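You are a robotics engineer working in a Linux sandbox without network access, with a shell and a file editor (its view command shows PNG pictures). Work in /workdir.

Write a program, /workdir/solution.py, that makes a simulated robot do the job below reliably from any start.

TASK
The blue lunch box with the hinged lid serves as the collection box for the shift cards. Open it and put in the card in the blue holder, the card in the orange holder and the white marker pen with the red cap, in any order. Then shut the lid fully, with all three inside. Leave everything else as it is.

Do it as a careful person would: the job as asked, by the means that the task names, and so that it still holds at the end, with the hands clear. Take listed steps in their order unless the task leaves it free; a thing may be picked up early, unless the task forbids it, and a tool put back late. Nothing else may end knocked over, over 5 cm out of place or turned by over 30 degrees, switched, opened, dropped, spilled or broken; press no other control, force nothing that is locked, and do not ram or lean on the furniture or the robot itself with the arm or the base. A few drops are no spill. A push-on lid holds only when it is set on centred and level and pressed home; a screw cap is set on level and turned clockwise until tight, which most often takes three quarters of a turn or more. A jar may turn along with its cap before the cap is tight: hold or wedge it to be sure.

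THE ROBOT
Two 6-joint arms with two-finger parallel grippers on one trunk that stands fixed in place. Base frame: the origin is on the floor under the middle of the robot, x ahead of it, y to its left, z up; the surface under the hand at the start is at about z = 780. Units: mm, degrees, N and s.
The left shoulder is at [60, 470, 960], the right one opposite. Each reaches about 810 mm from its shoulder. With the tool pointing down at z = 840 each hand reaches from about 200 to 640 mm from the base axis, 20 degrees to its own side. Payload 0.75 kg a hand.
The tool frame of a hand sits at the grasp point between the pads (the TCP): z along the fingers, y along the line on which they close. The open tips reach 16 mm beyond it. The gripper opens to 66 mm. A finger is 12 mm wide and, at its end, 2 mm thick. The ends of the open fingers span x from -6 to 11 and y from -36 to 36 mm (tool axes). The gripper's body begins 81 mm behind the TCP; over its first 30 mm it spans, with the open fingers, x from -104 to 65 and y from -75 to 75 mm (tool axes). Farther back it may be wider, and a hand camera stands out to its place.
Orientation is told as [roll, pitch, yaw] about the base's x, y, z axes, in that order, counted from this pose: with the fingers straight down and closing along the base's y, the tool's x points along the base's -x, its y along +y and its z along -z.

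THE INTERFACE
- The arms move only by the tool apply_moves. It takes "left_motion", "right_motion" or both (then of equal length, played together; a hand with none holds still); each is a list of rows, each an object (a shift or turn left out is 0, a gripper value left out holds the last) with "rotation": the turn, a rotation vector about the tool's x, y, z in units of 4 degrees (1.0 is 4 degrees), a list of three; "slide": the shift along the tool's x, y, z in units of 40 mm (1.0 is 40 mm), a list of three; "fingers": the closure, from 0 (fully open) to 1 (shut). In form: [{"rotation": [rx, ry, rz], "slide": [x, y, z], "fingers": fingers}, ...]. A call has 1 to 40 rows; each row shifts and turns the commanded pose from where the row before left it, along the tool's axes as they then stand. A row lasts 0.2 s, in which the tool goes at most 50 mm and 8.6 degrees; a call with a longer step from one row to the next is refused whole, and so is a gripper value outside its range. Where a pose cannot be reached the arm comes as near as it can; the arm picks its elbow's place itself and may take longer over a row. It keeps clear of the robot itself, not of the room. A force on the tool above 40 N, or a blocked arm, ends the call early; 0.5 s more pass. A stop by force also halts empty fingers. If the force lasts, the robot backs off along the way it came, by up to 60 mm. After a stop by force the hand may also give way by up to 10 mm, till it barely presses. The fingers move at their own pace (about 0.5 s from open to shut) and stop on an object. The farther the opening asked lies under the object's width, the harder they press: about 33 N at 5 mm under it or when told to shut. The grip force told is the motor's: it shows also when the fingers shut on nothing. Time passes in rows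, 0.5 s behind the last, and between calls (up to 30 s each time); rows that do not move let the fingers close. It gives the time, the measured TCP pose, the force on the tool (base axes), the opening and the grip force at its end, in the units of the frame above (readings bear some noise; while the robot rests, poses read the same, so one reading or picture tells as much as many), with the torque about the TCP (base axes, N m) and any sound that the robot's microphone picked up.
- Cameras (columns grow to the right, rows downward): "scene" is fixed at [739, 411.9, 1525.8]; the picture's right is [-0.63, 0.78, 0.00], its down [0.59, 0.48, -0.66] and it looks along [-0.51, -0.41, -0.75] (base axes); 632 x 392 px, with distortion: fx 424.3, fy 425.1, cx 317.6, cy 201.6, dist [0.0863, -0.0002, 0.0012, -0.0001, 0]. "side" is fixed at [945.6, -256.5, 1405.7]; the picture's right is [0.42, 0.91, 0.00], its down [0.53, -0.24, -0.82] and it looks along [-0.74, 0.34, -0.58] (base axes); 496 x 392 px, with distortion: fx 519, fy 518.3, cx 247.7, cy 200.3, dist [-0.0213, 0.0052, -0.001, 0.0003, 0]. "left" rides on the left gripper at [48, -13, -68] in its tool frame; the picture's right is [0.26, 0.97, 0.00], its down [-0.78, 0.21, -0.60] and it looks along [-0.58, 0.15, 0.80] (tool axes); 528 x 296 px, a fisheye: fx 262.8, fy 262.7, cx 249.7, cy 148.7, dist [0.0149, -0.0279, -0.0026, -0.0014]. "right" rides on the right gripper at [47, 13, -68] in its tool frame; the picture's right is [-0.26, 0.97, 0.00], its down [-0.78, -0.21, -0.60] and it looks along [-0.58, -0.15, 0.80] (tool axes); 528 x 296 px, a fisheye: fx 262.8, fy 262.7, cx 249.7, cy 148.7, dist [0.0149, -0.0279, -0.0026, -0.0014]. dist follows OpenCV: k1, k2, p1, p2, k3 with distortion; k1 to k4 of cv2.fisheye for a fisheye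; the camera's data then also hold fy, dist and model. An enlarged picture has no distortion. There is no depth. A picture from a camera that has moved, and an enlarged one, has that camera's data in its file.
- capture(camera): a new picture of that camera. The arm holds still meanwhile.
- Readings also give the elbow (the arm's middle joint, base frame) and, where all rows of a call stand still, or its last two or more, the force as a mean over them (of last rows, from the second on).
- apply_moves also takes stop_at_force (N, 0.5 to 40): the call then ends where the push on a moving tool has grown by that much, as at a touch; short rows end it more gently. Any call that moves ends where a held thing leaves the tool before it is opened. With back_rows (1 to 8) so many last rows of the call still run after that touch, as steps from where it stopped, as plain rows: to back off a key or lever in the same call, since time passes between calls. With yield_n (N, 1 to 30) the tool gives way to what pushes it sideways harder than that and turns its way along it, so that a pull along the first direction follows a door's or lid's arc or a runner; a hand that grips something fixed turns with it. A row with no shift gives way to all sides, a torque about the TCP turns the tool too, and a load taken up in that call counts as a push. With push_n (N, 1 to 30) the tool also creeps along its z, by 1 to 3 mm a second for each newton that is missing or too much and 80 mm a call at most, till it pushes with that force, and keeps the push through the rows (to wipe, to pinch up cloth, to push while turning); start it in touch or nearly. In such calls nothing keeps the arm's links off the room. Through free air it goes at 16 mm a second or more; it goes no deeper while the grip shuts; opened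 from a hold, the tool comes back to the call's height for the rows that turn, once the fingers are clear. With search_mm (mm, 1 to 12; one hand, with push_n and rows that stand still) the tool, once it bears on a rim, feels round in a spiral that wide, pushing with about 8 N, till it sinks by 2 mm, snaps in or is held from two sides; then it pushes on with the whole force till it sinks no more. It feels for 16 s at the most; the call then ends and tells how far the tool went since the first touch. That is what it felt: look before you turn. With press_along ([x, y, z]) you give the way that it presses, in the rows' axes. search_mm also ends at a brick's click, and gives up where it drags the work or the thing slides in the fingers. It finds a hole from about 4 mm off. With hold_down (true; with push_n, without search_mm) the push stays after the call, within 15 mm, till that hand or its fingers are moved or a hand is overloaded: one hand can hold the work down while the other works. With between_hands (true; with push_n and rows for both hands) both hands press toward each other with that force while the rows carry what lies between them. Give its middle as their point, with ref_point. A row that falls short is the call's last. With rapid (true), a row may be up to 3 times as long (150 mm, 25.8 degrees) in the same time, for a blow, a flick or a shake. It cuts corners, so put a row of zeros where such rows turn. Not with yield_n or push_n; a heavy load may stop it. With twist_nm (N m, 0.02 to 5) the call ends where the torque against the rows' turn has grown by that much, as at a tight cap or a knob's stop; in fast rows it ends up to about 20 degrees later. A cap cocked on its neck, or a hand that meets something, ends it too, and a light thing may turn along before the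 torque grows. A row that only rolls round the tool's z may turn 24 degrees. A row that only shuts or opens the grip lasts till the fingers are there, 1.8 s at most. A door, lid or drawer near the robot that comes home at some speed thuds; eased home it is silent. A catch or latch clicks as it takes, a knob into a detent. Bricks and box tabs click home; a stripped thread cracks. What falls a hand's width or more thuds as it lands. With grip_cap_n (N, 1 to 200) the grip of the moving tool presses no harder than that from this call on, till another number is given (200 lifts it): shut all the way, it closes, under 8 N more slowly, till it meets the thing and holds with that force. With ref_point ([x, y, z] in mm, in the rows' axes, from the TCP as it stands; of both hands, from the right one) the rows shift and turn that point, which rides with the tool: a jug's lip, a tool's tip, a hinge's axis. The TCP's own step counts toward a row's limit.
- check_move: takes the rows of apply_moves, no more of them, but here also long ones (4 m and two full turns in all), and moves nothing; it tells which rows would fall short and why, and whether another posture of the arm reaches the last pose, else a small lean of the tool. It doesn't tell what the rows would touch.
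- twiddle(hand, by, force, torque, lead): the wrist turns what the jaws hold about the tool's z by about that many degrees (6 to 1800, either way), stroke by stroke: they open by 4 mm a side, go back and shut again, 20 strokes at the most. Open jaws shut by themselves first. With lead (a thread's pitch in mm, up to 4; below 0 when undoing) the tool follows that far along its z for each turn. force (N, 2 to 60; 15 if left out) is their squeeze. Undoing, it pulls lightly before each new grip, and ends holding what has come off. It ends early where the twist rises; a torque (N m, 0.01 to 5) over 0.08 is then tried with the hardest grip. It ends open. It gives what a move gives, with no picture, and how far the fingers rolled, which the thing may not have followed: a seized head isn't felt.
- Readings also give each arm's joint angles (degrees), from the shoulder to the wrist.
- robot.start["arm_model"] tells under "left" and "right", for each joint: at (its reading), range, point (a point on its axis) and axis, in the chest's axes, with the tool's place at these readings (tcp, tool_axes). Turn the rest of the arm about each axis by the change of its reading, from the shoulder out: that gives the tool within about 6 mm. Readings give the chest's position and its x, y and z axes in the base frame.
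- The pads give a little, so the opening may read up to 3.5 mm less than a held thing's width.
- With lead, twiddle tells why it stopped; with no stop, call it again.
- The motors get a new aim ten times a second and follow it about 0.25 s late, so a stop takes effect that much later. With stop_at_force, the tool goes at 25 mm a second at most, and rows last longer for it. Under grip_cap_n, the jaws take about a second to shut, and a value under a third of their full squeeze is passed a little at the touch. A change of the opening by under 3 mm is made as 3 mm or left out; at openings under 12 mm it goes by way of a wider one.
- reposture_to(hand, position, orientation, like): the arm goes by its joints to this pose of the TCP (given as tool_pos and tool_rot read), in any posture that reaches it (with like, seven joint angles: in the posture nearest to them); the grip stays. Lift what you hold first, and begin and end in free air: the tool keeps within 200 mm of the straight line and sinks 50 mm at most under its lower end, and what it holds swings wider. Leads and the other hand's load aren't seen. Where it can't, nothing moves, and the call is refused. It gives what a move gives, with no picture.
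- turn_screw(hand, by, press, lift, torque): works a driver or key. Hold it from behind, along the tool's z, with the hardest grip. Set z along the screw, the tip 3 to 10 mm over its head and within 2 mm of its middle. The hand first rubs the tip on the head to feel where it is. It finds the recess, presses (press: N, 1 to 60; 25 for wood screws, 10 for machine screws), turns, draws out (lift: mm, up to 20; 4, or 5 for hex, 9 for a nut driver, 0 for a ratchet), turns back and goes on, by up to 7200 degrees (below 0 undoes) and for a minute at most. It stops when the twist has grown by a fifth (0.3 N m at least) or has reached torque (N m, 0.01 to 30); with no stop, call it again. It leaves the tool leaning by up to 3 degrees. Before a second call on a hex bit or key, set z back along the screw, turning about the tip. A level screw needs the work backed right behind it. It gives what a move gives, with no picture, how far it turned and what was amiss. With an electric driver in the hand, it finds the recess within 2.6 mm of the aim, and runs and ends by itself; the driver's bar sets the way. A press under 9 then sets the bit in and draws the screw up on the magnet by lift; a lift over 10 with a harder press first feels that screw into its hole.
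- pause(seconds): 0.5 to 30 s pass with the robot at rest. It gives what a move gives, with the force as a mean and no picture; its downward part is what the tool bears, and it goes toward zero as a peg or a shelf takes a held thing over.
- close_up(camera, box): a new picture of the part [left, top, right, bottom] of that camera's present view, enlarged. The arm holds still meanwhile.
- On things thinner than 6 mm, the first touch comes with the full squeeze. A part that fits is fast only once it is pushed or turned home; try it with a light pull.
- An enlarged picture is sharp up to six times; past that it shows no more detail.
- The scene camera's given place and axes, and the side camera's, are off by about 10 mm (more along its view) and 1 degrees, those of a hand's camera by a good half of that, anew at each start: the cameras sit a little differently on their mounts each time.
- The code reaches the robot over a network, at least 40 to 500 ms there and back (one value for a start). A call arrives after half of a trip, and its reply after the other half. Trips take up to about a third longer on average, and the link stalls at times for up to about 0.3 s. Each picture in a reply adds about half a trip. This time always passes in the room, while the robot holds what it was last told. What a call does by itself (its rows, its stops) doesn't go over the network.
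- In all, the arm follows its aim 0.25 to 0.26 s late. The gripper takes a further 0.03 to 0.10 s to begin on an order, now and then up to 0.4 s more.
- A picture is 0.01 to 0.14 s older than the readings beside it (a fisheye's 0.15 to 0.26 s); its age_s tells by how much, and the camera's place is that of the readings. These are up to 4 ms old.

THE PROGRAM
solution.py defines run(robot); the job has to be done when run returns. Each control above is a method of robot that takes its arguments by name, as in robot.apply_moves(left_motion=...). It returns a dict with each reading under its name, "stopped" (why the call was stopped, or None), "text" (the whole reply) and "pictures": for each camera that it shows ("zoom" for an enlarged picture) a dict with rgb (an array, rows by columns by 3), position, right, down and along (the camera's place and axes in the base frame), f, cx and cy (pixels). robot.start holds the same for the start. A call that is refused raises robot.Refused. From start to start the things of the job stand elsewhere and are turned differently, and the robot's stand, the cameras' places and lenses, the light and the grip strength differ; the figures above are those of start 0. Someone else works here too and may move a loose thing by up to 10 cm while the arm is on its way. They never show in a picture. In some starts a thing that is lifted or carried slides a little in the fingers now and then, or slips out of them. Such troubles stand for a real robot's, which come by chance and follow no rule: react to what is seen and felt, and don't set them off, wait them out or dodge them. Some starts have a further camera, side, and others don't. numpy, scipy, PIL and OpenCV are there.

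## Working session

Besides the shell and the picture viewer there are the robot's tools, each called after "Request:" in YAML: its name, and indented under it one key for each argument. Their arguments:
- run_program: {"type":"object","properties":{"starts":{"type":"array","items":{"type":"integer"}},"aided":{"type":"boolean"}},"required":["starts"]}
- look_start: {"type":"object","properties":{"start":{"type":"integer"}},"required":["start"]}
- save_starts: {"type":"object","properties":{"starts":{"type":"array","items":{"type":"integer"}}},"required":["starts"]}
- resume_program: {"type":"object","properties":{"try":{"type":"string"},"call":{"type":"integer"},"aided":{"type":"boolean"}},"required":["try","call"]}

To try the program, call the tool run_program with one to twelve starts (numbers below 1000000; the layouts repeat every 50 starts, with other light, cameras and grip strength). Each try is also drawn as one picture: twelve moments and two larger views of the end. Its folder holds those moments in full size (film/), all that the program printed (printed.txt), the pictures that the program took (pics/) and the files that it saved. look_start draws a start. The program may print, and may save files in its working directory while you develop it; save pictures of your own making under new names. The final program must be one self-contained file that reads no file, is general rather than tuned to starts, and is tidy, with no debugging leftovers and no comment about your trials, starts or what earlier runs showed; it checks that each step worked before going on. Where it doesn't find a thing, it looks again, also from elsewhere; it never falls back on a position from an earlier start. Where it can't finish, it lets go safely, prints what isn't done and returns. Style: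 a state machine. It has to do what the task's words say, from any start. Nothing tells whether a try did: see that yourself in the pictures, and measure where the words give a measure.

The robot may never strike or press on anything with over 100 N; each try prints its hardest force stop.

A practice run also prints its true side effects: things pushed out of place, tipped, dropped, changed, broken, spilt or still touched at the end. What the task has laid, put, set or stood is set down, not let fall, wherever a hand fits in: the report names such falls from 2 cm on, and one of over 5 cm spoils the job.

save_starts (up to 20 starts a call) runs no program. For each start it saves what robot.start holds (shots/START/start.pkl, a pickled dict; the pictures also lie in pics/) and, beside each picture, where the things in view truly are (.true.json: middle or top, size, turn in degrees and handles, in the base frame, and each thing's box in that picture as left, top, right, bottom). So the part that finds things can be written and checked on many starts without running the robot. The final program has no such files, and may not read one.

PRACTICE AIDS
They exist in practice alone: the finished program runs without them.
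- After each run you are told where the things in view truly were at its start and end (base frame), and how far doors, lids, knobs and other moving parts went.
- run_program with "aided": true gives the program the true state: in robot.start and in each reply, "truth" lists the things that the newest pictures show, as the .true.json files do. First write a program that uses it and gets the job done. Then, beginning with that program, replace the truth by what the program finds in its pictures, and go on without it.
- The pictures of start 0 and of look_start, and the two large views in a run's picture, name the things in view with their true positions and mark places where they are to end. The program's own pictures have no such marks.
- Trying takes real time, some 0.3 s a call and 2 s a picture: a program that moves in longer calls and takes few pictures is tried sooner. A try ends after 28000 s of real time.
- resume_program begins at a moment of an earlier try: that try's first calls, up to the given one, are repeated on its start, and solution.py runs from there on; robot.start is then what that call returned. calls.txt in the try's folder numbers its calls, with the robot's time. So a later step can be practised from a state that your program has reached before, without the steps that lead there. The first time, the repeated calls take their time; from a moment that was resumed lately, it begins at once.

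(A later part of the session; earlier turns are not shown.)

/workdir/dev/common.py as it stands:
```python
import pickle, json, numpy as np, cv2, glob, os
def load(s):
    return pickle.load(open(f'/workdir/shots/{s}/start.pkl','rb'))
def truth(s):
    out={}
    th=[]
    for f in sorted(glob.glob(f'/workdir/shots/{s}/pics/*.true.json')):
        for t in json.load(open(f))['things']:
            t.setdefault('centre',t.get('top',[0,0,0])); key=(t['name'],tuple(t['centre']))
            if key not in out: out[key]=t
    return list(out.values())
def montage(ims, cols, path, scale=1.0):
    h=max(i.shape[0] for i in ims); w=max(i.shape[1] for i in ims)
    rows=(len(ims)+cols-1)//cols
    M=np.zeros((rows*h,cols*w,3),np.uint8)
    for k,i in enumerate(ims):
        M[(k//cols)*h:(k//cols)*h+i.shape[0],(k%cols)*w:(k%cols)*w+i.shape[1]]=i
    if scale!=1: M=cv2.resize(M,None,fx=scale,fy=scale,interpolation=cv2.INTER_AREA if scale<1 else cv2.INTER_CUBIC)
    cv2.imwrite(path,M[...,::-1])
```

```bash
cd /workdir; cat src/p5_plans.py
```

```text
# ---------------------------------------------------------------- planning

EASY, FEASIBLE = 0.8, 3.0

# A grip is (tilt about the closing axis, shift along the thing, roll about its length).
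Handling = namedtuple('Handling', 'size opening press grips')
CARD = Handling((86, 54, 6), OPEN_WIDTH, 5.0, cuboid(np.arange(-30, 31, 10), (-22, 0, 22), (0,)))
PEN = Handling((135, 18, 18), 42.0, 2.0, cuboid(np.arange(-30, 31, 15), (-15, 0, 15), (-20, 0, 20)))
HANDLING = {'blue card': CARD, 'orange card': CARD, 'pen': PEN}

# `spot` is a place on the bench, or None for the box.
Fetch = namedtuple('Fetch', 'cost name hand place grip spot')
Stroke = namedtuple('Stroke', 'cost hand positions axes')


def cheapest(plans):
    return min(plans, key=lambda plan: plan.cost)


def argmin(costs):
    return np.unravel_index(costs.argmin(), costs.shape)


def flips(place):
    return place + np.array([[0, 0, 0], [0, 0, 180]])


def grip_poses(name, places, grips, level=0.0):
    """Tool poses, by place and grip, with the lowest fingertip corner at a level over the bench."""
    places, grips = np.reshape(places, (-1, 1, 3)), np.reshape(grips, (-1, 3))
    heading = turn(2, places[..., 2])
    axes = heading @ (turn(0, grips[:, 2]) @ turn(1, grips[:, 0]) @ DOWN)
    tips = cuboid((-5.1, 5.1), np.array([-0.5, 0.5]) * HANDLING[name].size[1], (0,))
    rise = -(tips @ axes[..., 2, :, None]).min((-1, -2)) + np.reshape(level, (-1, 1))
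    middle = places * [1, 1, 0] + TABLE * Z + heading[..., 0] * grips[:, 1:2]
    return middle + rise[..., None] * Z - axes @ TIP, axes


def item_points(name, places, level=0.0):
    length, width, height = HANDLING[name].size
    corners = cuboid(np.linspace(-length / 2, length / 2, 5), (-width / 2, width / 2), (0, height))
    places = np.reshape(places, (-1, 1, 3))
    return corners @ turn(2, -places[:, 0, 2]) + places * [1, 1, 0] + (TABLE + np.reshape(level, (-1, 1, 1))) * Z


def bench_costs(hand, name, places, grips, blocks):
    """The cost, by place and grip, of taking a thing from the bench or of setting it down there."""
    position, axes = grip_poses(name, places, grips)
    fingers = finger_points(HANDLING[name].opening)
    costs = np.max([pose_cost(hand, position + height * Z, axes, blocks, fingers) for height in (0, 40, 85)], axis=0)
    return costs + np.abs(grips) @ [0.003, 0.004, 0.005]


def landing_costs(name, places, grips, view):
    """The cost, by place and grip, of what lies where the open fingers come down."""
    position, axes = grip_poses(name, places, grips)
    spots = cuboid((-5, 4, 13), np.outer((1, -1), HANDLING[name].opening / 2 + np.array([1, 6, 11])).ravel(), (16,))
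    points = (position[..., None, :] + spots @ np.swapaxes(axes, -1, -2)) * [1, 1, 0] + (TABLE + 4) * Z
    return 1.5 * (view.shows('white', points) + view.shows('red', points)).mean(-1)


def box_costs(scene, hand, name, grips):
    """Places in the open box, the level of what lies there, and the cost by place and grip."""
    inner = cuboid((-10, 0, 8, 16, 24), (-45, -22, 0, 22, 45), np.arange(0, 360, 15))
    places = np.column_stack([on_table(scene.box, inner * [1, 1, 0])[:, :2], inner[:, 2] + scene.box[2]])
    walls = wall_block(scene.box)
    fit = walls.cost(item_points(name, places, BOX_FLOOR))
    inner, places, fit = inner[fit < 1], places[fit < 1], fit[fit < 1]
    levels = np.full(len(places), BOX_FLOOR)
    for other, place in scene.stowed.items():
        levels += HANDLING[other].size[2] * (norm(inner[:, :2] - place[:2]) < 78)
    position, axes = grip_poses(name, places, grips, levels)
    blocks = scene.fixtures(hand) + [walls, lid_block(scene.box, LID_OPEN)]
    fingers = finger_points(min(HANDLING[name].opening, HANDLING[name].size[1] + 14))
    costs = np.max([pose_cost(hand, position + height * Z, axes, blocks, fingers) for height in (0, 75)], axis=0)
    return places, levels, costs + (fit + 0.01 * (levels - BOX_FLOOR))[:, None]


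def free_spots(scene, name):
    """Bare places on the bench for a thing, clear of the box and of the other things."""
    centres = plane_grid((420, 40), 280, 40, 0).reshape(-1, 3)
    radius = HANDLING[name].size[0] / 2 + 22
    disc = np.vstack([rounded_ring(r, r, r, 0) for r in np.linspace(10, radius, 4)])
    free = scene.bare(centres[:, None] + disc).mean(1) > 0.95
    free &= body_block(scene.box, (25, 0)).cost(centres[:, None] + disc) < 0.1
    for other, place in scene.loose.items():
        free &= (norm(centres[:, :2] - place[:2]) > radius + HANDLING[other].size[0] / 2 + 10) | (other == name)
    return np.array([[x, y, yaw] for x, y, _ in centres[free] for yaw in range(0, 360, 30)]).reshape(-1, 3)


def pick_costs(scene, hand, name, lid_open, arms, view):
    """The cost of taking a loose thing, by flip and grip; a close view also favours the hand's present turn."""
    places, grips = flips(scene.loose[name]), HANDLING[name].grips
    costs = bench_costs(hand, name, places, grips, scene.blocks(hand, lid_open))
    if view is not None:
        _, axes = grip_poses(name, places, grips)
        change = norm(to_rotvec((axes @ arms[hand].axes.T).reshape(-1, 3, 3))).reshape(costs.shape)
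        costs += landing_costs(name, places, grips, view) + np.minimum(change / 50, 0.5)
    return costs


def plan_fetch(scene, name, arms, view=None):
    """The best way to take a loose thing straight into the open box."""
    plans, grips = [], HANDLING[name].grips
    for hand in arms:
        costs = pick_costs(scene, hand, name, True, arms, view)
        if costs.min() < HOPELESS:
            costs += box_costs(scene, hand, name, grips)[2].min(0)
        flip, grip = argmin(costs)
        plans.append(Fetch(costs[flip, grip], name, hand, flips(scene.loose[name])[flip], grips[grip], None))
    return cheapest(plans)


def onward_costs(scene, name, places):
    """The cost of taking a thing from each of these places into the open box."""
    grips = HANDLING[name].grips
    grips = grips[~grips[:, 1:].any(1)]
    both = np.vstack([places, places + [0, 0, 180]])
    costs = [bench_costs(hand, name, both, grips, scene.blocks(hand, True)) + box_costs(scene, hand, name, grips)[2].min(0)
             for hand in HANDS]
    return np.min(costs, axis=(0, 2)).reshape(2, -1).min(0)


def plan_relay(scene, name, arms, view=None):
    """The best way to move a loose thing to a spot from which it can go into the box."""
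    spots, grips = free_spots(scene, name), HANDLING[name].grips
    plans = [Fetch(HOPELESS, name, None, None, None, None)]
    if len(spots):
        onward = onward_costs(scene, name, spots) + norm(spots[:, :2] - scene.loose[name][:2]) / 2000
        best = np.argsort(onward)[:250]
        spots, onward = spots[best], onward[best]
        for hand in arms:
            picks = pick_costs(scene, hand, name, scene.lid_open, arms, view)
            usable = np.argsort(picks.min(0))[:12]
            costs = bench_costs(hand, name, spots, grips[usable], scene.blocks(hand)) + picks.min(0)[usable] + onward[:, None]
            spot, grip = argmin(costs)
            place = flips(scene.loose[name])[picks[:, usable[grip]].argmin()]
            plans.append(Fetch(costs[spot, grip], name, hand, place, grips[usable[grip]], spots[spot]))
    return cheapest(plans)


# Flat faces of the fingers, in tool axes: a point at the tip, the way back along the face, and its normal.
FLANKS = [((9.3, 0, 16), (0.198, 0, -1), (1, 0, 0.198)), ((-0.9, 0, 16), (-0.331, 0, -1), (-1, 0, 0.331))]
PADS = [((4.2, 33 * side, 16), (0, 0.083 * side, -1), (0, -side, -0.083)) for side in (1, -1)]


SKEWS = np.arange(-60, 61, 10)


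def lip_poses(box, face, angles, slopes, skews, alongs, overlaps, gaps):
    """Tool poses that lay a face of a finger under the lip of the turning lid; the arguments broadcast.

    The face rises by its slope away from the hinge and lies a gap from the lip's axis. The finger
    leans along the lip by its skew, and its tip lies an overlap below the lip.
    """
    def frame(normal, back):
        return np.stack(np.broadcast_arrays(normal, back, np.cross(normal, back)), -1)

    tip, back, normal = np.array(face, float)
    up, inward = turn(1, -slopes) @ X, turn(1, -slopes) @ Z
    skews, alongs, overlaps, gaps = (np.asarray(values)[..., None] for values in (np.radians(skews), alongs, overlaps, gaps))
    rise = np.cos(skews) * up + np.sin(skews) * Y
    axes = frame(inward, rise) @ frame(unit(normal), unit(back)).T
    lip = HINGE + turn(1, -angles) @ (LIP - HINGE) + alongs * Y
    return on_table(box, lip - gaps * inward - overlaps * rise / np.cos(skews) - axes @ tip), turn(2, box[2]) @ axes


class Opening:
    """The shut fingers lift the lid by its lip, on a sloping flank, until it falls open."""
    faces, width = FLANKS, 0.0
    starts = cuboid((70,), SKEWS, (-18, 0, 18))
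    ends = cuboid((35, 50, 70, 95), SKEWS, (88,))
    opening_steps = 5

    @staticmethod
    def poses(box, face, starts, ends):
        angles = np.array([0, 0, 0, 5, 12, 20, 30, 40, 50, 60, 70, 80, 88.0])
        overlaps = np.concatenate([[12], np.full(12, 20)])
        gaps = LIP_RADIUS + np.concatenate([[22, 8], np.full(11, -5)])
        slopes, skews = blend(starts, ends, ramp(angles, 15, 75))
        return angles, *lip_poses(box, face, angles, slopes, skews, starts[:, 2:], overlaps, gaps)

    @staticmethod
    def preference(starts, ends):
        return (starts[:, 1] / 90) ** 2 + np.abs(starts[:, 2]) / 200 + norm((ends - starts)[:, :2]) / 250


class Shutting:
    """The open fingers stand astride the lid's edge: the rear one tips it over, the front one lets it down."""
    faces, width = PADS, OPEN_WIDTH
    starts = cuboid((35, 45, 55, 70, 85, 100, 115), SKEWS[1:-1], (-66, -33, 0, 33, 66))
    ends = np.array([(slope, skew, last) for slope, last in ((55, 6), (70, 15), (85, 28), (100, 42)) for skew in SKEWS[1:-1]])
    opening_steps = 3

    @staticmethod
    def poses(box, face, starts, ends):
        pushing = np.tile([112, 112, 105, 96, 87, 78, 70.0], (len(starts), 1))
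        angles = np.hstack([pushing, np.linspace(50, ends[:, 2], 5, axis=1)])
        slopes, skews = blend(starts, ends, ramp(angles, 80, 45))
        edge = turn(1, slopes - angles) @ ([66.5, 0, 63.5] - LIP)
        overlaps, gaps = 26 - edge[..., 0], OPEN_WIDTH + 4 - np.maximum(edge[..., 2], LIP_RADIUS)
        overlaps[:, 0] -= 62
        overlaps[:, 7:], gaps[:, 7:] = np.linspace(24, 14, 5), LIP_RADIUS
        return np.minimum(angles, LID_OPEN), *lip_poses(box, face, angles, slopes, skews, starts[:, 2:], overlaps, gaps)

    @staticmethod
    def preference(starts, ends):
        steep = (np.maximum(75 - starts[:, 0], 0) / 45) ** 2
        return steep + (starts[:, 1] / 90) ** 2 + np.abs(starts[:, 2]) / 400 + norm((ends - starts)[:, :2]) / 250 + ends[:, 2] / 50


def blend(starts, ends, shares):
    """Slopes and skews along strokes."""
    return [starts[:, [column]] + (ends - starts)[:, [column]] * shares for column in (0, 1)]


def stroke_costs(scene, box, hand, kind, face, starts, ends, steps):
    """The cost and the poses of some strokes at the lid, over their first steps."""
    angles, positions, axes = kind.poses(box, face, starts, ends)
    angles, positions, axes = np.broadcast_to(angles, positions.shape[:2])[:, :steps], positions[:, :steps], axes[:, :steps]
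    costs = pose_cost(hand, positions, axes, scene.fixtures(hand), finger_points(kind.width))
    palm = positions[..., None, :] + PALM @ np.swapaxes(axes, -1, -2)
    by_shut_lid = on_table(box, (in_place(box, palm) - HINGE) @ turn(1, -angles) + HINGE)
    costs += body_block(box).cost(palm) + lid_block(box, 0, (16, 3)).cost(by_shut_lid)
    return costs.max(-1) + kind.preference(starts, ends), positions, axes


def plan_stroke(scene, box, kind, hands=HANDS):
    """The best Opening or Shutting stroke: the best starts are tried with every end."""
    plans = []
    for hand, face in itertools.product(hands, kind.faces):
        unturned = kind.starts * [1, 1, 0]
        costs = stroke_costs(scene, box, hand, kind, face, kind.starts, unturned, kind.opening_steps)[0]
        best = kind.starts[np.argsort(costs)[:8 if costs.min() < HOPELESS else 1]]
        starts, ends = np.repeat(best, len(kind.ends), axis=0), np.tile(kind.ends, (len(best), 1))
        costs, positions, axes = stroke_costs(scene, box, hand, kind, face, starts, ends, None)
        plans.append(Stroke(costs.min(), hand, positions[costs.argmin()], axes[costs.argmin()]))
        if 'DEBUG' in globals(): DEBUG.append((round(costs.min(), 1), hand[0], kind.faces.index(face), starts[costs.argmin()], ends[costs.argmin()]))
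    return cheapest(plans)


def leaning_axes():
    """Tool axes that point down or lean to any side, and how far they lean."""
    leans = [(0, 0)] + [(lean, way) for lean in (20, 35, 50) for way in range(0, 360, 30)]
    rows = np.array([(lean, way, spin) for lean, way in leans for spin in range(0, 360, 45)])
    return turn(2, rows[:, 1]) @ turn(1, rows[:, 0]) @ turn(2, rows[:, 2]) @ DOWN, rows[:, 0]


def plan_fingertip(scene, tracks, blocks, hands=HANDS):
    """The best of some tracks for the shut fingertips, as (index, Stroke); blocks(hand) are the obstacles."""
    axes, leans = leaning_axes()
    positions = tracks[:, None] - (axes @ TIP)[:, None]
    plans = []
    for hand in hands:
        costs = pose_cost(hand, positions, axes[:, None], blocks(hand), NO_POINTS).max(-1) + (leans / 70) ** 2
        track, lean = argmin(costs)
        plans.append((track, Stroke(costs[track, lean], hand, positions[track, lean], axes[lean])))
    return min(plans, key=lambda plan: plan[1].cost)


def plan_look(scene, arm, points, position, turns, heights, share):
    """A pose over a work position from which the hand camera shows a share of these points.

    `turns` are the tool axes to choose from, the first of them being preferred.
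    """
    offsets = cuboid(np.arange(-120, 121, 20), np.arange(-120, 121, 20), heights)
    positions, turns = (position + offsets)[:, None], np.reshape(turns, (-1, 3, 3))
    camera = arm.unobstructed()
    seen = sample(camera.seen, camera.project((points - positions[..., None, :]) @ turns)).mean(-1)
    costs = 8 * np.maximum(share - seen, 0) ** 2 + norm(offsets)[:, None] / 300 + norm(to_rotvec(turns @ turns[0].T)) / 80
    rows, columns = np.unravel_index(np.argsort(costs, axis=None)[:1500], costs.shape)
    costs = costs[rows, columns] + pose_cost(arm.hand, positions[rows, 0], turns[columns], scene.blocks(arm.hand), arm.points(), margin=6)
    best = costs.argmin()
    return Stroke(costs[best], arm.hand, positions[rows[best], 0], turns[columns[best]])


def plan_route(scene, arm, position, axes):
    """Joint angles at the corners of a clear and low route from the arm's present pose to another."""
    hand = arm.hand
    ends, turns = np.array([arm.position, position]), np.array([arm.axes, axes])
    asides = np.vstack([np.zeros(3)] + [turn(2, np.arange(0, 360, 45)) @ X * length for length in (70, 150)])
    vias = np.repeat(ends[None, None] + asides[:, None, None], 8, axis=1)
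    levels = np.concatenate([[0], ends[:, 2].max() + np.array([0, 25, 55, 90, 130, 175, 225])])
    vias[..., 2] = np.maximum(vias[..., 2], levels[:, None])
    vias = vias.reshape(-1, 2, 3)
    first, last = inverse(hand, ends, turns)
    corners = np.stack(np.broadcast_arrays(first, *np.swapaxes(inverse(hand, vias, turns), 0, 1), last), 1)
    joints = np.concatenate([np.linspace(corners[:, leg], corners[:, leg + 1], count, axis=1)
                             for leg, count in enumerate((6, 20, 6))], 1)
    positions, turns = forward(hand, joints)[:2]
    blocks = (scene.blocks(hand) if scene.box is not None else scene.fixtures(hand))
    blocks.append(Block((0, 0, 0), (0, 1500), (-900, 900), (-50, CLUTTER - 12), (12, 0)))
    costs = pose_cost(hand, positions, turns, blocks, arm.points(), margin=12)
    lengths = norm(np.diff(positions, axis=1))
    height = positions[..., 2].max(1) / (250 if arm.load is not None else 1000)
    return corners[np.argmin(costs.max(1) + 3 * costs.mean(1) + lengths.sum(1) / 2000 + height)]
```

```bash
cd /workdir; cat dev/lib.py dev/t_plan.py dev/exp013.py dev/t_plan3.py
```

```text
import sys,glob; sys.path.insert(0,'/workdir/dev')
from common import *
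from lay import layout
for f in sorted(glob.glob('/workdir/src/p*.py')): exec(compile(open(f).read(),f,'exec'),globals())
def draw(view,pts,col=(255,0,255),im=None,k=2):
    if im is None: im=cv2.resize(view.rgb,None,fx=k,fy=k,interpolation=cv2.INTER_CUBIC)
    px=view.project(pts) if pts.shape[-1]==3 else pts
    for u in px:
        if np.isfinite(u).all(): cv2.circle(im,tuple(((u+.5)*k*8-4).astype(int).tolist()),8,col,-1,shift=3)
    return im
def label(im,t):
    im=np.ascontiguousarray(im); cv2.putText(im,str(t),(3,14),0,0.5,(0,0,0),3); cv2.putText(im,str(t),(3,14),0,0.5,(255,255,0),1); return im
def classes(v):
    m=v.maps; o=np.zeros(v.rgb.shape,np.float32)
    for n,c in dict(table=(0,140,0),blue=(0,60,255),orange=(255,150,0),red=(255,0,0),white=(255,255,255),dark=(90,0,90)).items(): o+=m[n][...,None]*c
    return o.clip(0,255).astype(np.uint8)
def aligned(s,c):
    S=load(s); L=layout(s); v=View(S['pictures'][c])
    sc,pl=search(v,SHUT_BOX,L['box'],60,[L['box'][2]]); F=Fit(v,SHUT_BOX,pl,v.position,0.7,12); e=F.place-L['box']
    v.axes=F.tilt@v.axes; v.position=v.position+F.lift*Z
    Rz=turn(2,-e[2]); v.axes=Rz@v.axes; v.position=Rz@(v.position-[*F.place[:2],0])+[*L['box'][:2],0]
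    return v
def wire(im,v,P,k=2,col=(255,0,255)):
    for i in range(8):
        for b in(1,2,4):
            if not i&b:
                px=v.project(np.linspace(P[i],P[i+b],10)); px=px[np.isfinite(px[:,0])]
                if len(px)>1: cv2.polylines(im,[((px+.5)*k).astype(np.int32)],False,col,1)
def rpy(r): return Rotation.from_euler('xyz',r,degrees=True).as_matrix()@DOWN
def handview(S,h,pic=None):
    v=View(pic or S['pictures'][h]); p=np.array(S[h+'_tool_pos']); R=rpy(S[h+'_tool_rot'])
    v.position=R.T@(v.position-p); v.axes=R.T@v.axes; q=calibrate_mount(v); v.hide(finger_parts(66))
    v.position=p+R@v.position; v.axes=R@v.axes; return v,p,R,q
from lib import *
import time
np.set_printoptions(precision=0,suppress=True)
def scene_of(s):
    L=layout(s); S=load(s); sc=Scene(); sc.box=L['box']; sc.gauge=np.array([*(L['gauge'] if L['gauge'] is not None else (600,-10)),0])
    sc.loose={n:L[k] for n,k in zip(ITEMS,('blue','orange','pen'))}
    for c in('scene','side'):
        v=View(S['pictures'][c]); F=find(v,SHUT_BOX,L['box'],60,[L['box'][2]]); v.move(F.tilt,v.pivot,F.lift*Z)
        v.move(turn(2,L['box'][2]-F.place[2]),F.place*[1,1,0],(L['box']-F.place)*[1,1,0]); sc.ground.append(v)
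    return sc
if __name__=='__main__':
  arms={h:None for h in HANDS}
  for s in (map(int,sys.argv[1:]) if sys.argv[1:] else range(40)):
    sc=scene_of(s); t=time.time(); o=plan_opening(sc,sc.box); c=plan_shutting(sc)
    line=f'{s:2d} open {o.cost:.1f}{o.hand[0]} shut {c.cost:.1f}{c.hand[0]}'
    for n in ITEMS:
        f=plan_fetch(sc,n,arms); line+=f' | {n[0]} {f.cost:.1f}{f.hand[0]} {f.grip}'
        if f.cost>EASY: r=plan_relay(sc,n,arms); line+=f' R {r.cost:.1f}{str(r.hand)[0]} {r.spot}'
    print(line,f'{time.time()-t:.1f}s',flush=True)
import pickle
np.set_printoptions(precision=1,suppress=True)
def truth_of(r):
    T=r.get('truth',[]); o={}
    for t in T:
        if 'lid' in t['name'] and 'pivot' in t:
            u=-np.cross(t['axis'],Z); c=np.array(t['pivot'])+71*u; o['box']=np.array([c[0],c[1],np.degrees(np.arctan2(u[1],u[0]))]); o['lid']=t['now']
        if t['name']=='shift card holder': o.setdefault('cards',[]).append(np.array([*t['centre'][:2],t['yaw']]))
        if t['name']=='marker pen': o['pen']=np.array([*t['centre'][:2],t['yaw']])
        if 'plunger' in t['name']: o['gauge']=np.array([*t['centre'][:2],0])
    return o
def run(robot):
    arms={h:Arm(robot,h) for h in HANDS}; sc=Scene(); T=truth_of(robot.start); sc.box=T['box']; sc.gauge=T.get('gauge')
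    def go(a,p,R): a.route(plan_route(sc,a,p,R))
    for h,a in arms.items():
        a.calibrate(robot.start['pictures'][h]); a.line(PARK[h],DOWN,step=25); print(h,a.position)
    a=arms['left']; keep=[]
    def look(shape,place,pts,pos,R,heights,share,tag):
        pl=plan_look(sc,a,pts,pos,[R,R@turn(1,20),R@turn(1,-20)],heights,share); go(a,pl.positions,pl.axes); v=a.look(); keep.append((tag,v.rgb,a.told,copy.copy(a.mount),a.twist,a.lift))
        f=find(v,shape,place,60,place[2]+np.arange(-15,16,5)); 
        if f is None: print(tag,'NOT FOUND'); return place
        a.correct(v,f.tilt,f.lift)
        print(tag,'cost %.1f off'%pl.cost,pl.positions-pos,'ctl',a.position-f.lift*Z-pl.positions,'score %.2f sup %.2f'%(f.score,f.support),'err',f.place-place,'x',f.x[3:],'dev',f.deviation,'twist',to_rotvec(a.twist),'lift %.1f'%a.lift); return f.place
    def now():
        return truth_of(robot.capture(camera='side'))|truth_of(robot.capture(camera='scene'))
    def drag(p,R,vec,press):
        a.grip(0); go(a,p+40*Z-R@TIP,R); a.line([p-press*Z-R@TIP],R,step=6,touching=True); print('  pressed',a.position+R@TIP-p,a.reply['left_wrist_force'])
        a.line([p+vec-press*Z-R@TIP],R,step=6,touching=True); print('  dragged',a.position+R@TIP-p,a.reply['left_wrist_force']); a.line(a.position+50*Z); a.grip(66)
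    card=max(T['cards'],key=lambda c:c[1])
    for lean,vec,press in((28,[-60,0,0],8),):
        R=turn(2,-30)@turn(1,-lean)@DOWN; pos=on_table(card,[0,0,16])
        pts=item_points('blue card',card)[0]
        seen=look(ITEMS['blue card'],card,pts,pos,R,(90,),1,'card'); seen=look(ITEMS['blue card'],card,pts,pos,R,(45,),1,'card')
        drag(on_table(seen,[0,0,6]),R,np.array(vec),press); c2=max(now()['cards'],key=lambda c:c[1]); print('card moved',c2-card); card=c2
    ring=lambda:on_table(sc.box,rounded_ring(75,111,30,43))
    for at,lean,vec,press in(([0,0],25,[-35,35,0],7),([30,60],25,[35,-35,0],7)):
        R=turn(2,-45)@turn(1,-lean)@DOWN; 
        seen=look(SHUT_BOX,sc.box,ring(),on_table(sc.box,[*at,83]),R,(60,90,120),0.75,'box')
        drag(on_table(seen,[*at,67]),R,np.array(vec),press); b=now()['box']; print('box moved',b-sc.box); sc.box=b
    n=np.cos(np.radians(40))*unit(np.array([1,0,.198]))+np.sin(np.radians(40))*unit(np.array([0,-1,-0.083])); face=((9.3,33,16),(0.198,0.083,-1),n)
    st=np.array([[72.,50,20]]); en=np.array([[72.,50,88]])
    _,P,R=Opening.poses(sc.box,face,st,en)
    seen=look(SHUT_BOX,sc.box,ring(),P[0,0],R[0,0],(40,70,100),0.75,'hook')
    ang,P,R=Opening.poses(seen,face,st,en); print(inverse('left',P[0],R[0]).round())
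    go(a,P[0,0]+30*Z,R[0,0]); a.settle(P[0,0],R[0,0])
    for k in range(1,len(ang)):
        a.line(P[0,k],R[0,k],step=4,touching=True); t=truth_of(a.reply); print(ang[k],'ctl',a.position-P[0,k],'lid',t.get('lid'),t.get('box',0)-sc.box)
        if k in(2,5): a.look()
    a.line(a.position-50*a.axes[:,2]); sc.lid_open=True; sc.box=now()['box']; go(a,PARK['left'],DOWN)
    keep.append(('open',{c:robot.capture(camera=c) for c in robot.start['pictures']}))
    pl=plan_stroke(sc,sc.box,Shutting,('left',)); print(pl.cost)
    seen=look(OPEN_BOX,sc.box,np.vstack([ring(),on_table(sc.box,with_lid(rounded_ring(75,111,30,50),105))]),pl.positions[0],pl.axes[0],(30,60,90,120),0.6,'shut')
    pl=plan_stroke(sc,seen,Shutting,('left',)); go(a,pl.positions[0],pl.axes[0])
    for k in range(1,len(pl.positions)):
        a.line(pl.positions[k],pl.axes[k],step=6,touching=True); t=truth_of(a.reply); print(k,'ctl',a.position-pl.positions[k],'lid',t.get('lid'),t.get('box',0)-sc.box,[l for l in a.reply['text'].split('\n') if 'heard' in l])
    a.line(a.position+on_table([0,0,sc.box[2]],[25,0,10])-TABLE*Z,step=4); print(truth_of(a.reply).get('lid'),[l for l in a.reply['text'].split('\n') if 'heard' in l]); a.line(a.position+50*Z)
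    for k in keep[:]:
        if len(k)>2: k[3].maps=None
    pickle.dump([(k[0],k[1],*k[2:3],*([(k[3].position,k[3].axes),*k[4:]] if len(k)>2 else [])) for k in keep],open('keep.pkl','wb'))
import t_plan,lib
from t_plan import *
F=[]
for side in(1,-1):
  for x,fl,sg in((9.3,0.198,1),(-0.9,-0.331,-1)):
    for phi in (0,20,40,60,75):
        n=np.cos(np.radians(phi))*unit(np.array([sg,0,abs(fl)]))+np.sin(np.radians(phi))*unit(np.array([0,-side,-0.083]))
        F.append((((x,33*side,16),(fl,0.083*side,-1),n),side,sg,phi))
def best(sc,box,slope=72):
    out=[]
    for h in HANDS:
      for face,side,sg,phi in F:
        st=cuboid((slope,),np.arange(-60,61,5),(-22,0,22)); a,p,R=Opening.poses(box,face,st,st); p,R=p[:,1:4],R[:,1:4]; q=inverse(h,p,R)
        other=np.vstack([finger_corners(-side,66,b) for b in (0,14,28,42,58)])
        palm=p[...,None,:]+np.vstack([PALM,other])@np.swapaxes(R,-1,-2)
        c=(pose_cost(h,p,R,sc.fixtures(h),NO_POINTS)+body_block(box).cost(palm)+lid_block(box,0,(14,3)).cost(palm)).max(1)+(st[:,1]/120)**2
        i=c.argmin(); out.append((round(c[i],1),h,side,sg,phi,st[i],q[i,1]))
    return min(out,key=lambda o:o[0])
for s in map(int,sys.argv[1:]):
    L=layout(s); sc=Scene(); sc.box=box=L['box']; sc.gauge=np.array([*(L['gauge'] if L['gauge'] is not None else (600,-10)),0]); print(s,box)
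    for d in([0,0,0],[-25,0,0],[-15,0,12],[-25,0,20],[-30,0,35]):
        b=best(sc,box+d); print('   ',d,*b)
        if b[0]<0.6: break
```

```bash
cd /workdir; cat dev/t_fixed.py dev/t_front.py dev/t_gauge2.py dev/lay.py dev/mont.py; ls runs; ls shots | head -50 | tr '\n' ' '
```

```text
from lib import *
import time
rows=[]
for s in range(40):
    S=load(s); L=layout(s); line=f'{s:2d}'
    for c in('scene','side'):
        v=View(S['pictures'][c]); t0=time.time()
        sc,pl=search(v,SHUT_BOX,np.array([470,0]),420,np.arange(0,180,15),cell=6)
        sc,pl=search(v,SHUT_BOX,pl,50,cell=4)
        F=Fit(v,SHUT_BOX,pl,v.position,0.7,12); e=F.place-L['box']; e[2]=wrap(e[2],180)
        v.axes=F.tilt@v.axes; v.position=v.position+F.lift*Z-[e[0],e[1],0]
        line+=f' | {sc:.2f} {F.support:.2f} {np.hypot(*e[:2]):3.0f} {e[2]:4.1f};'
        v.hide(SHUT_BOX.parts(L['box']))
        for n,k in zip(ITEMS,('blue','orange','pen')):
            sc,pl=search(v,ITEMS[n],np.array([450,40]),480); e=pl-L[k]
            line+=f' {k[0]} {sc:.2f} {np.hypot(*e[:2]):3.0f} {wrap(e[2],180):3.0f}'
    print(line,f'{time.time()-t0:.1f}s')
from lib import *
def ev(p,b,hand=False):
    v=View(p); sc,pl=search(v,SHUT_BOX,b,60,[b[2]]); o=[]
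    for flip in(0,180):
        F=Fit(v,SHUT_BOX,pl+[0,0,flip],v.position,4 if hand else .7,12); o.append(front_evidence(F)*(1 if flip==0 else -1))
    return '%5.2f %5.2f'%tuple(o)
for s in range(40):
    b=layout(s)['box']; S=load(s); line=f'{s:2d} '+' | '.join(ev(S['pictures'][c],b) for c in('scene','side'))
    if s<12:
        Z_=pickle.load(open(f'/workdir/runs/011_start{s}/zooms.pkl','rb')); line+='  zoom '+' | '.join(ev(Z_['box',c],b) for c in('scene','side'))
    print(line)
from lib import *
import time
def find_gauge(views):
    ring = rounded_ring(70, 80, 20, 30) + [0, -25, 0]
    marks = [('dark', ring[::2]), ('white', rounded_ring(22, 22, 22, 31)[::3]), ('dark', rounded_ring(48, 48, 48, 30)[::3]),
             ('dark', cuboid((-32, 0, 32), (-10, 10), (180, 250)))]
    grid = plane_grid((650, -100), 300, 8, 0).reshape(-1, 1, 3)
    score = np.zeros(len(grid))
    for view in views:
        for colour, points in marks:
            score += sample((view.maps[colour] - 0.5) * view.seen, view.project(grid + points)).mean(1)
    return score.max(), grid[score.argmax(), 0]
for s in range(40):
    L=layout(s); V=[aligned(s,c) for c in('scene','side')]
    for v in V: v.hide(SHUT_BOX.parts(L['box']))
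    line=f'{s:2d}'
    for vs in (V,V[:1],V[1:]):
        t=time.time(); sc,g=find_gauge(vs); line+=f' | {sc:.2f} '+str((g[:2]-(L['gauge'] if L['gauge'] is not None else 0)).astype(int))
    print(line,round(time.time()-t,2))
import sys; sys.path.insert(0,'/workdir/dev')
from common import *
def layout(s):
    T=truth(s); L={}
    lid=[t for t in T if 'lid' in t['name'] and 'pivot' in t][0]; u=-np.cross(lid['axis'],[0,0,1]); u/=np.linalg.norm(u)
    c=np.array(lid['pivot'])+71*u
    L['box']=np.array([c[0],c[1],np.degrees(np.arctan2(u[1],u[0]))])
    cs=sorted([t for t in T if t['name']=='shift card holder'],key=lambda t:-t['centre'][1])
    for n,t in zip(['blue','orange'],cs): L[n]=np.array([*t['centre'][:2],t['yaw']])
    t=[t for t in T if t['name']=='marker pen'][0]; L['pen']=np.array([*t['centre'][:2],t['yaw']])
    g=[t for t in T if 'plunger' in t['name']]
    L['gauge']=np.array(g[0]['centre'][:2]) if g else None
    L['small']=[(t['name'],t['centre'],t['size'],t.get('yaw',0)) for t in T if 'size' in t and t['name'] not in('shift card holder','marker pen','lunch box')]
    return L
if __name__=='__main__':
  for s in range(40):
    L=layout(s); b=L['box']; a=np.radians(b[2]); lip=b[:2]+75*np.array([np.cos(a),np.sin(a)])
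    d=lambda p:(int(np.hypot(p[0]-60,p[1]-470)),int(np.hypot(p[0]-60,p[1]+470)))
    print(s,'box',np.round(b).astype(int),'lip',d(lip),'ctr',d(b),'| B',L['blue'].astype(int),d(L['blue']),'O',L['orange'].astype(int),d(L['orange']),'P',L['pen'].astype(int),d(L['pen']),'G',L['gauge'])
import sys,glob
from common import *
# usage: mont.py out cols scale files...
out,cols,scale=sys.argv[1],int(sys.argv[2]),float(sys.argv[3])
ims=[]
for f in sys.argv[4:]:
    im=cv2.imread(f)[...,::-1].copy(); cv2.putText(im,os.path.basename(f)[:-4],(5,18),0,0.5,(255,0,255),1); ims.append(im)
montage(ims,cols,out,scale)
002_start1
004_start0
005_start0
006_start0
007_start0
008_start0
008_start1
008_start2
009_start0
010_start0
011_start0
011_start1
011_start10
011_start11
011_start2
011_start3
011_start4
011_start5
011_start6
011_start7
011_start8
011_start9
012_start0
012_start1
012_start4
013_start18
013_start31
014_start18
015_start18
016_start18
0 1 10 11 12 13 14 15 16 17 18 19 2 20 21 22 23 24 25 26 27 28 29 3 30 31 32 33 34 35 36 37 38 39 4 5 6 7 8 9 
```

View /workdir/start0/pics/000_scene.png

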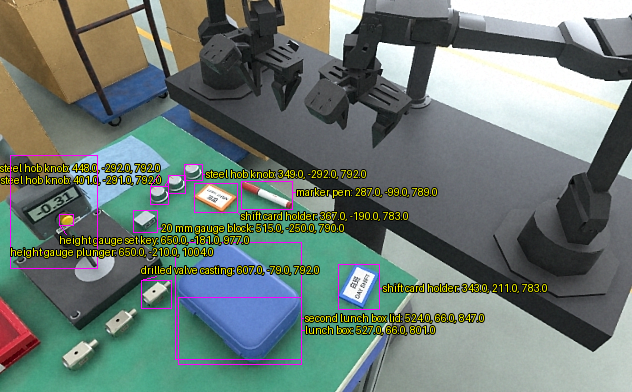

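```bash
cd /workdir; python3 dev/lay.py; cat dev/common.py; ls runs/016_start18; cat runs/016_start18/printed.txt | cut -c1-250
```

```text
0 box [ 527   66 -180] lip (562, 664) ctr (617, 710) | B [ 343  211 -168] (383, 737) O [ 367 -190  -82] (727, 415) P [287 -99 -80] (612, 434) G [ 650. -210.]
1 box [ 392   33 -179] lip (508, 563) ctr (549, 602) | B [527 213  50] (533, 827) O [ 367 -153 -159] (694, 441) P [223  29  89] (470, 524) G [ 600. -210.]
2 box [552  17 -93] lip (718, 638) ctr (668, 692) | B [ 437  159 -157] (488, 733) O [ 414 -234   66] (787, 425) P [ 402 -140  -18] (699, 475) G [ 650. -260.]
3 box [493 -33 178] lip (615, 567) ctr (663, 615) | B [391 239  -7] (403, 782) O [ 371 -177  -95] (717, 427) P [334  74  47] (481, 609) G [ 650. -210.]
4 box [497  31  17] lip (658, 729) ctr (619, 664) | B [542 303  72] (510, 910) O [ 343  -99 -112] (635, 466) P [ 247   67 -156] (444, 568) G [ 600. -160.]
5 box [360   4  -9] lip (606, 595) ctr (554, 561) | B [425 184 107] (463, 748) O [ 339 -174 -123] (701, 406) P [247 -39 -86] (542, 469) G [ 600. -210.]
6 box [371  66 177] lip (463, 590) ctr (509, 619) | B [374 258 -30] (378, 792) O [ 253 -185 -137] (682, 344) P [219 -52  83] (545, 447) G [ 600. -210.]
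7 box [ 395   10 -180] lip (528, 545) ctr (569, 585) | B [251 148 -21] (374, 646) O [ 388 -174  -36] (722, 441) P [274 -65 -70] (576, 458) G [ 600. -210.]
8 box [480  16 -91] lip (674, 586) ctr (618, 642) | B [ 412  149 -135] (476, 712) O [ 477 -180  146] (772, 507) P [295 -96 147] (612, 441) G [ 650. -260.]
9 box [ 508  -87 -109] lip (757, 526) ctr (715, 589) | B [551 119  11] (603, 766) O [ 466 -230  180] (809, 471) P [325  61 169] (487, 593) G [ 600. -260.]
10 box [ 473   51 -177] lip (542, 617) ctr (588, 664) | B [382 229  37] (402, 769) O [ 338 -152   31] (681, 422) P [300 126   1] (419, 642) G [ 600. -160.]
11 box [447   4 -97] lip (659, 549) ctr (605, 611) | B [ 519  195 -168] (535, 808) O [ 293 -194  177] (703, 361) P [251  16 101] (492, 522) G [ 600. -260.]
12 box [533 166 -93] lip (603, 731) ctr (562, 792) | B [408 307  73] (384, 851) O [ 391 -103 -111] (661, 494) P [364 160  96] (434, 699) G [ 650. -160.]
13 box [456 -27 174] lip (585, 553) ctr (635, 594) | B [412 196 123] (446, 753) O [ 392 -192   -1] (740, 433) P [ 248   -8 -142] (513, 498) G [ 600. -210.]
14 box [ 477   16 -177] lip (571, 591) ctr (616, 640) | B [650 153 -63] (669, 858) O [ 460 -174   76] (758, 497) P [ 320 -121   -6] (645, 435) G [ 600. -260.]
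15 box [ 440   99 -180] lip (480, 645) ctr (531, 684) | B [ 550  254 -176] (535, 874) O [313 -70 167] (596, 473) P [ 284  210 -156] (343, 715) G [ 600. -160.]
16 box [522 -26   2] lip (729, 698) ctr (677, 640) | B [ 667  203 -175] (663, 906) O [ 340 -194 -137] (720, 393) P [276 110 106] (419, 618) G [ 600. -210.]
17 box [479 127 -88] lip (593, 671) ctr (541, 729) | B [476 278   6] (458, 855) O [ 327 -178  -81] (700, 395) P [ 294   71 -151] (462, 589) G [ 600. -210.]
18 box [449  49  12] lip (615, 707) ctr (573, 648) | B [489 262  17] (476, 848) O [ 362 -168  -18] (705, 427) P [320  -9 -94] (545, 529) G [ 700. -210.]
19 box [ 482  -11 -178] lip (595, 573) ctr (639, 623) | B [563 196 -47] (572, 834) O [ 443 -191 -158] (763, 473) P [ 337 -138 -104] (668, 432) G [ 600. -260.]
20 box [440  57  80] lip (518, 717) ctr (561, 649) | B [676 215  92] (666, 921) O [528 -91 -11] (730, 602) P [343 -96 -42] (632, 469) G [ 600. -210.]
21 box [ 513   68 -167] lip (566, 644) ctr (605, 702) | B [671 179 -39] (676, 891) O [ 340 -105   33] (639, 460) P [347 138 130] (438, 672) G [ 600. -210.]
22 box [ 490   51 -180] lip (549, 630) ctr (600, 675) | B [473 218 163] (483, 802) O [ 346  -98 -137] (635, 469) P [321  34 107] (508, 567) G [ 650. -210.]
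23 box [ 527   60 -180] lip (567, 659) ctr (621, 706) | B [443 252   0] (440, 817) O [394 -75 176] (639, 517) P [379 124  75] (470, 674) G [ 600. -160.]
24 box [ 375  -40 -180] lip (563, 492) ctr (599, 533) | B [342 141 101] (433, 672) O [ 302 -253  134] (762, 325) P [266 -15 -91] (526, 499) G [ 600. -260.]
25 box [ 448   10 -180] lip (556, 573) ctr (601, 617) | B [292 208  37] (349, 716) O [ 436 -163  -65] (736, 485) P [288 -81 107] (596, 450) G [ 650. -210.]
26 box [496   2   3] lip (690, 697) ctr (639, 642) | B [482 212 148] (494, 802) O [ 318 -121    4] (644, 434) P [299  -7 -59] (533, 521) G [ 650. -210.]
27 box [621  31  86] lip (673, 807) ctr (712, 751) | B [392 156 143] (456, 708) O [ 414 -236 -175] (789, 424) P [ 294 -160   92] (672, 388) G [ 650. -260.]
28 box [440 -17 173] lip (567, 553) ctr (617, 590) | B [448 199 -84] (473, 773) O [ 353 -199  -45] (730, 399) P [285 -52  60] (568, 474) G [ 650. -210.]
29 box [499  68 -91] lip (646, 636) ctr (594, 694) | B [410 261 158] (407, 810) O [ 437 -162 -138] (735, 486) P [303 -91 -37] (611, 450) G [ 600. -210.]
30 box [ 563  -40 -180] lip (665, 606) ctr (716, 661) | B [592 154 109] (618, 820) O [ 377 -276  173] (810, 371) P [413  86  14] (521, 658) G [ 600. -260.]
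31 box [435 175  -9] lip (543, 777) ctr (477, 746) | B [247 279  52] (267, 771) O [ 255 -112   47] (613, 407) P [ 255  103 -144] (415, 605) G [ 600. -160.]
32 box [ 527   71 -155] lip (587, 646) ctr (614, 714) | B [541 259  41] (525, 873) O [ 406 -152 -144] (711, 469) P [329  75 162] (477, 607) G [ 650. -160.]
33 box [366  31  -6] lip (586, 622) ctr (535, 586) | B [472 232  31] (475, 813) O [ 345 -201  161] (729, 391) P [222  45  74] (454, 539) G [ 600. -210.]
34 box [525 146   2] lip (628, 821) ctr (566, 771) | B [645 242 -79] (627, 921) O [ 333 -152 -120] (679, 419) P [ 318   93 -127] (456, 619) G [ 600. -210.]
35 box [398  -9 179] lip (546, 531) ctr (586, 571) | B [450 168  67] (493, 747) O [ 385 -182 -133] (728, 434) P [248  -8 -57] (513, 498) G [ 600. -210.]
36 box [524 187   7] lip (603, 857) ctr (543, 804) | B [ 636  428 -173] (577, 1066) O [326 100 -78] (455, 629) P [333 340 -54] (302, 854) G None
37 box [ 456   10 -180] lip (560, 577) ctr (606, 622) | B [ 429  199 -109] (457, 764) O [ 334 -203  -17] (726, 382) P [ 309  -37 -108] (564, 499) G [ 650. -210.]
38 box [ 453    9 -169] lip (572, 564) ctr (605, 620) | B [338 199  81] (388, 724) O [ 285 -143  -13] (652, 396) P [270  55   0] (465, 565) G [ 600. -210.]
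39 box [547  73 -93] lip (674, 672) ctr (628, 729) | B [453 222   2] (464, 795) O [ 323 -216    0] (734, 365) P [298  59 -38] (474, 580) G [ 600. -210.]
import pickle, json, numpy as np, cv2, glob, os
def load(s):
    return pickle.load(open(f'/workdir/shots/{s}/start.pkl','rb'))
def truth(s):
    out={}
    th=[]
    for f in sorted(glob.glob(f'/workdir/shots/{s}/pics/*.true.json')):
        for t in json.load(open(f))['things']:
            t.setdefault('centre',t.get('top',[0,0,0])); key=(t['name'],tuple(t['centre']))
            if key not in out: out[key]=t
    return list(out.values())
def montage(ims, cols, path, scale=1.0):
    h=max(i.shape[0] for i in ims); w=max(i.shape[1] for i in ims)
    rows=(len(ims)+cols-1)//cols
    M=np.zeros((rows*h,cols*w,3),np.uint8)
    for k,i in enumerate(ims):
        M[(k//cols)*h:(k//cols)*h+i.shape[0],(k%cols)*w:(k%cols)*w+i.shape[1]]=i
    if scale!=1: M=cv2.resize(M,None,fx=scale,fy=scale,interpolation=cv2.INTER_AREA if scale<1 else cv2.INTER_CUBIC)
    cv2.imwrite(path,M[...,::-1])
calls.txt
film
film.png
pics
printed.txt
solution.py
left [ 170.6  260.5 1059.8]
right [ 169.7 -261.3 1060.1]
card cost 0.4 off [-60.  20.  90.] ctl [ 1.1 -0.1  0.5] score 0.52 sup 0.93 err [ 1.  -4.4 -1.2] x [-0.7 -1.3  1.8] dev [1.  1.6 0.6 0.9 0.9 2.4] twist [-0.  -1.5  0. ] lift 1.8
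card cost 0.5 off [ 0.  0. 45.] ctl [ 0.6 -1.3  0.8] score 0.53 sup 0.84 err [ 1.9  0.5 -0.8] x [-0.4 -0.1 -0.2] dev [0.9 1.  0.4 1.  0.9 0.8] twist [ 0.3 -1.7 -0. ] lift 1.5
  pressed [ 3.5 -1.8  1.6] [-0.3, 0.4, 15.8]
  dragged [-53.1  -2.1   2.1] [15.1, -6.7, -1.5]
card moved [-44.  -3.  -1.]
box cost 0.2 off [-20.   0.  60.] ctl [ 0.1 -1.   1.1] score 0.55 sup 0.45 err [ 0.9  1.  -0.5] x [ 0.9  1.2 -3.5] dev [2.9 4.1 1.4 1.4 1.  0.7] twist [ 0.5 -0.2 -0.1] lift -2.0
  pressed [ 1.6 -2.7  4.9] [3.5, -3.9, 15.2]
  dragged [-31.8  31.4   5.6] [15.5, -14.3, 2.9]
box moved [-19.7  20.7   0.7]
box cost 0.2 off [-20. -20.  60.] ctl [-1.4 -0.4 -1.2] score 0.57 sup 0.42 err [-2.5 -1.5 -0.6] x [-0.7  0.5 -0.7] dev [2.1 2.  0.8 0.9 0.8 1.9] twist [ 1.3 -0.4 -0.5] lift -2.7
  pressed [ 2.5 -2.9  4.5] [1.1, -0.3, 15.8]
  dragged [ 37.1 -36.9   4.7] [-15.3, 14.2, 8.0]
box moved [ 28.4 -32.8  -6.4]
hook cost 0.4 off [-100.    0.   70.] ctl [-0.   1.  -3.6] score 0.56 sup 0.54 err [-4.3 -1.5 -0. ] x [-1.6 -1.4  5.5] dev [1.2 1.  0.4 0.5 0.6 0.7] twist [ 2.1 -1.9  0.9] lift 2.8
[[29. 76. 11. 45. 86. -1.]
 [31. 76. 11. 45. 85.  0.]
 [32. 67. 30. 46. 78. -6.]
 [32. 66. 30. 45. 79. -5.]
 [32. 63. 31. 45. 79. -4.]
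 [32. 60. 34. 45. 79. -4.]
 [33. 55. 39. 45. 79. -3.]
 [34. 50. 45. 45. 77. -3.]
 [35. 45. 51. 45. 76. -3.]
 [37. 41. 57. 46. 74. -3.]
 [38. 36. 63. 46. 71. -3.]
 [40. 32. 69. 46. 69. -3.]
 [42. 29. 74. 47. 66. -3.]]
0.0 ctl [-14.3   9.4  25.4] lid -0.0 [-5.  -1.6  1.1]
0.0 ctl [ 5.1 -4.3 53.4] lid -0.0 [-5.  -1.6  1.1]
Traceback (most recent call last):
  File "solution.py", line 1147, in run
    a.line(P[0,k],R[0,k],step=4,touching=True); t=truth_of(a.reply); print(ang[k],'ctl',a.position-P[0,k],'lid',t.get('lid'),t.get('box',0)-sc.box)
    ~~~~~~^^^^^^^^^^^^^^^^^^^^^^^^^^^^^^^^^^^^
  File "solution.py", line 1055, in line
    self.follow(path, touching)
    ~~~~~~~~~~~^^^^^^^^^^^^^^^^
  File "solution.py", line 1032, in follow
    raise Setback(f'the {self.hand} arm fell short')
<run_path>.Setback: the left arm fell short
```

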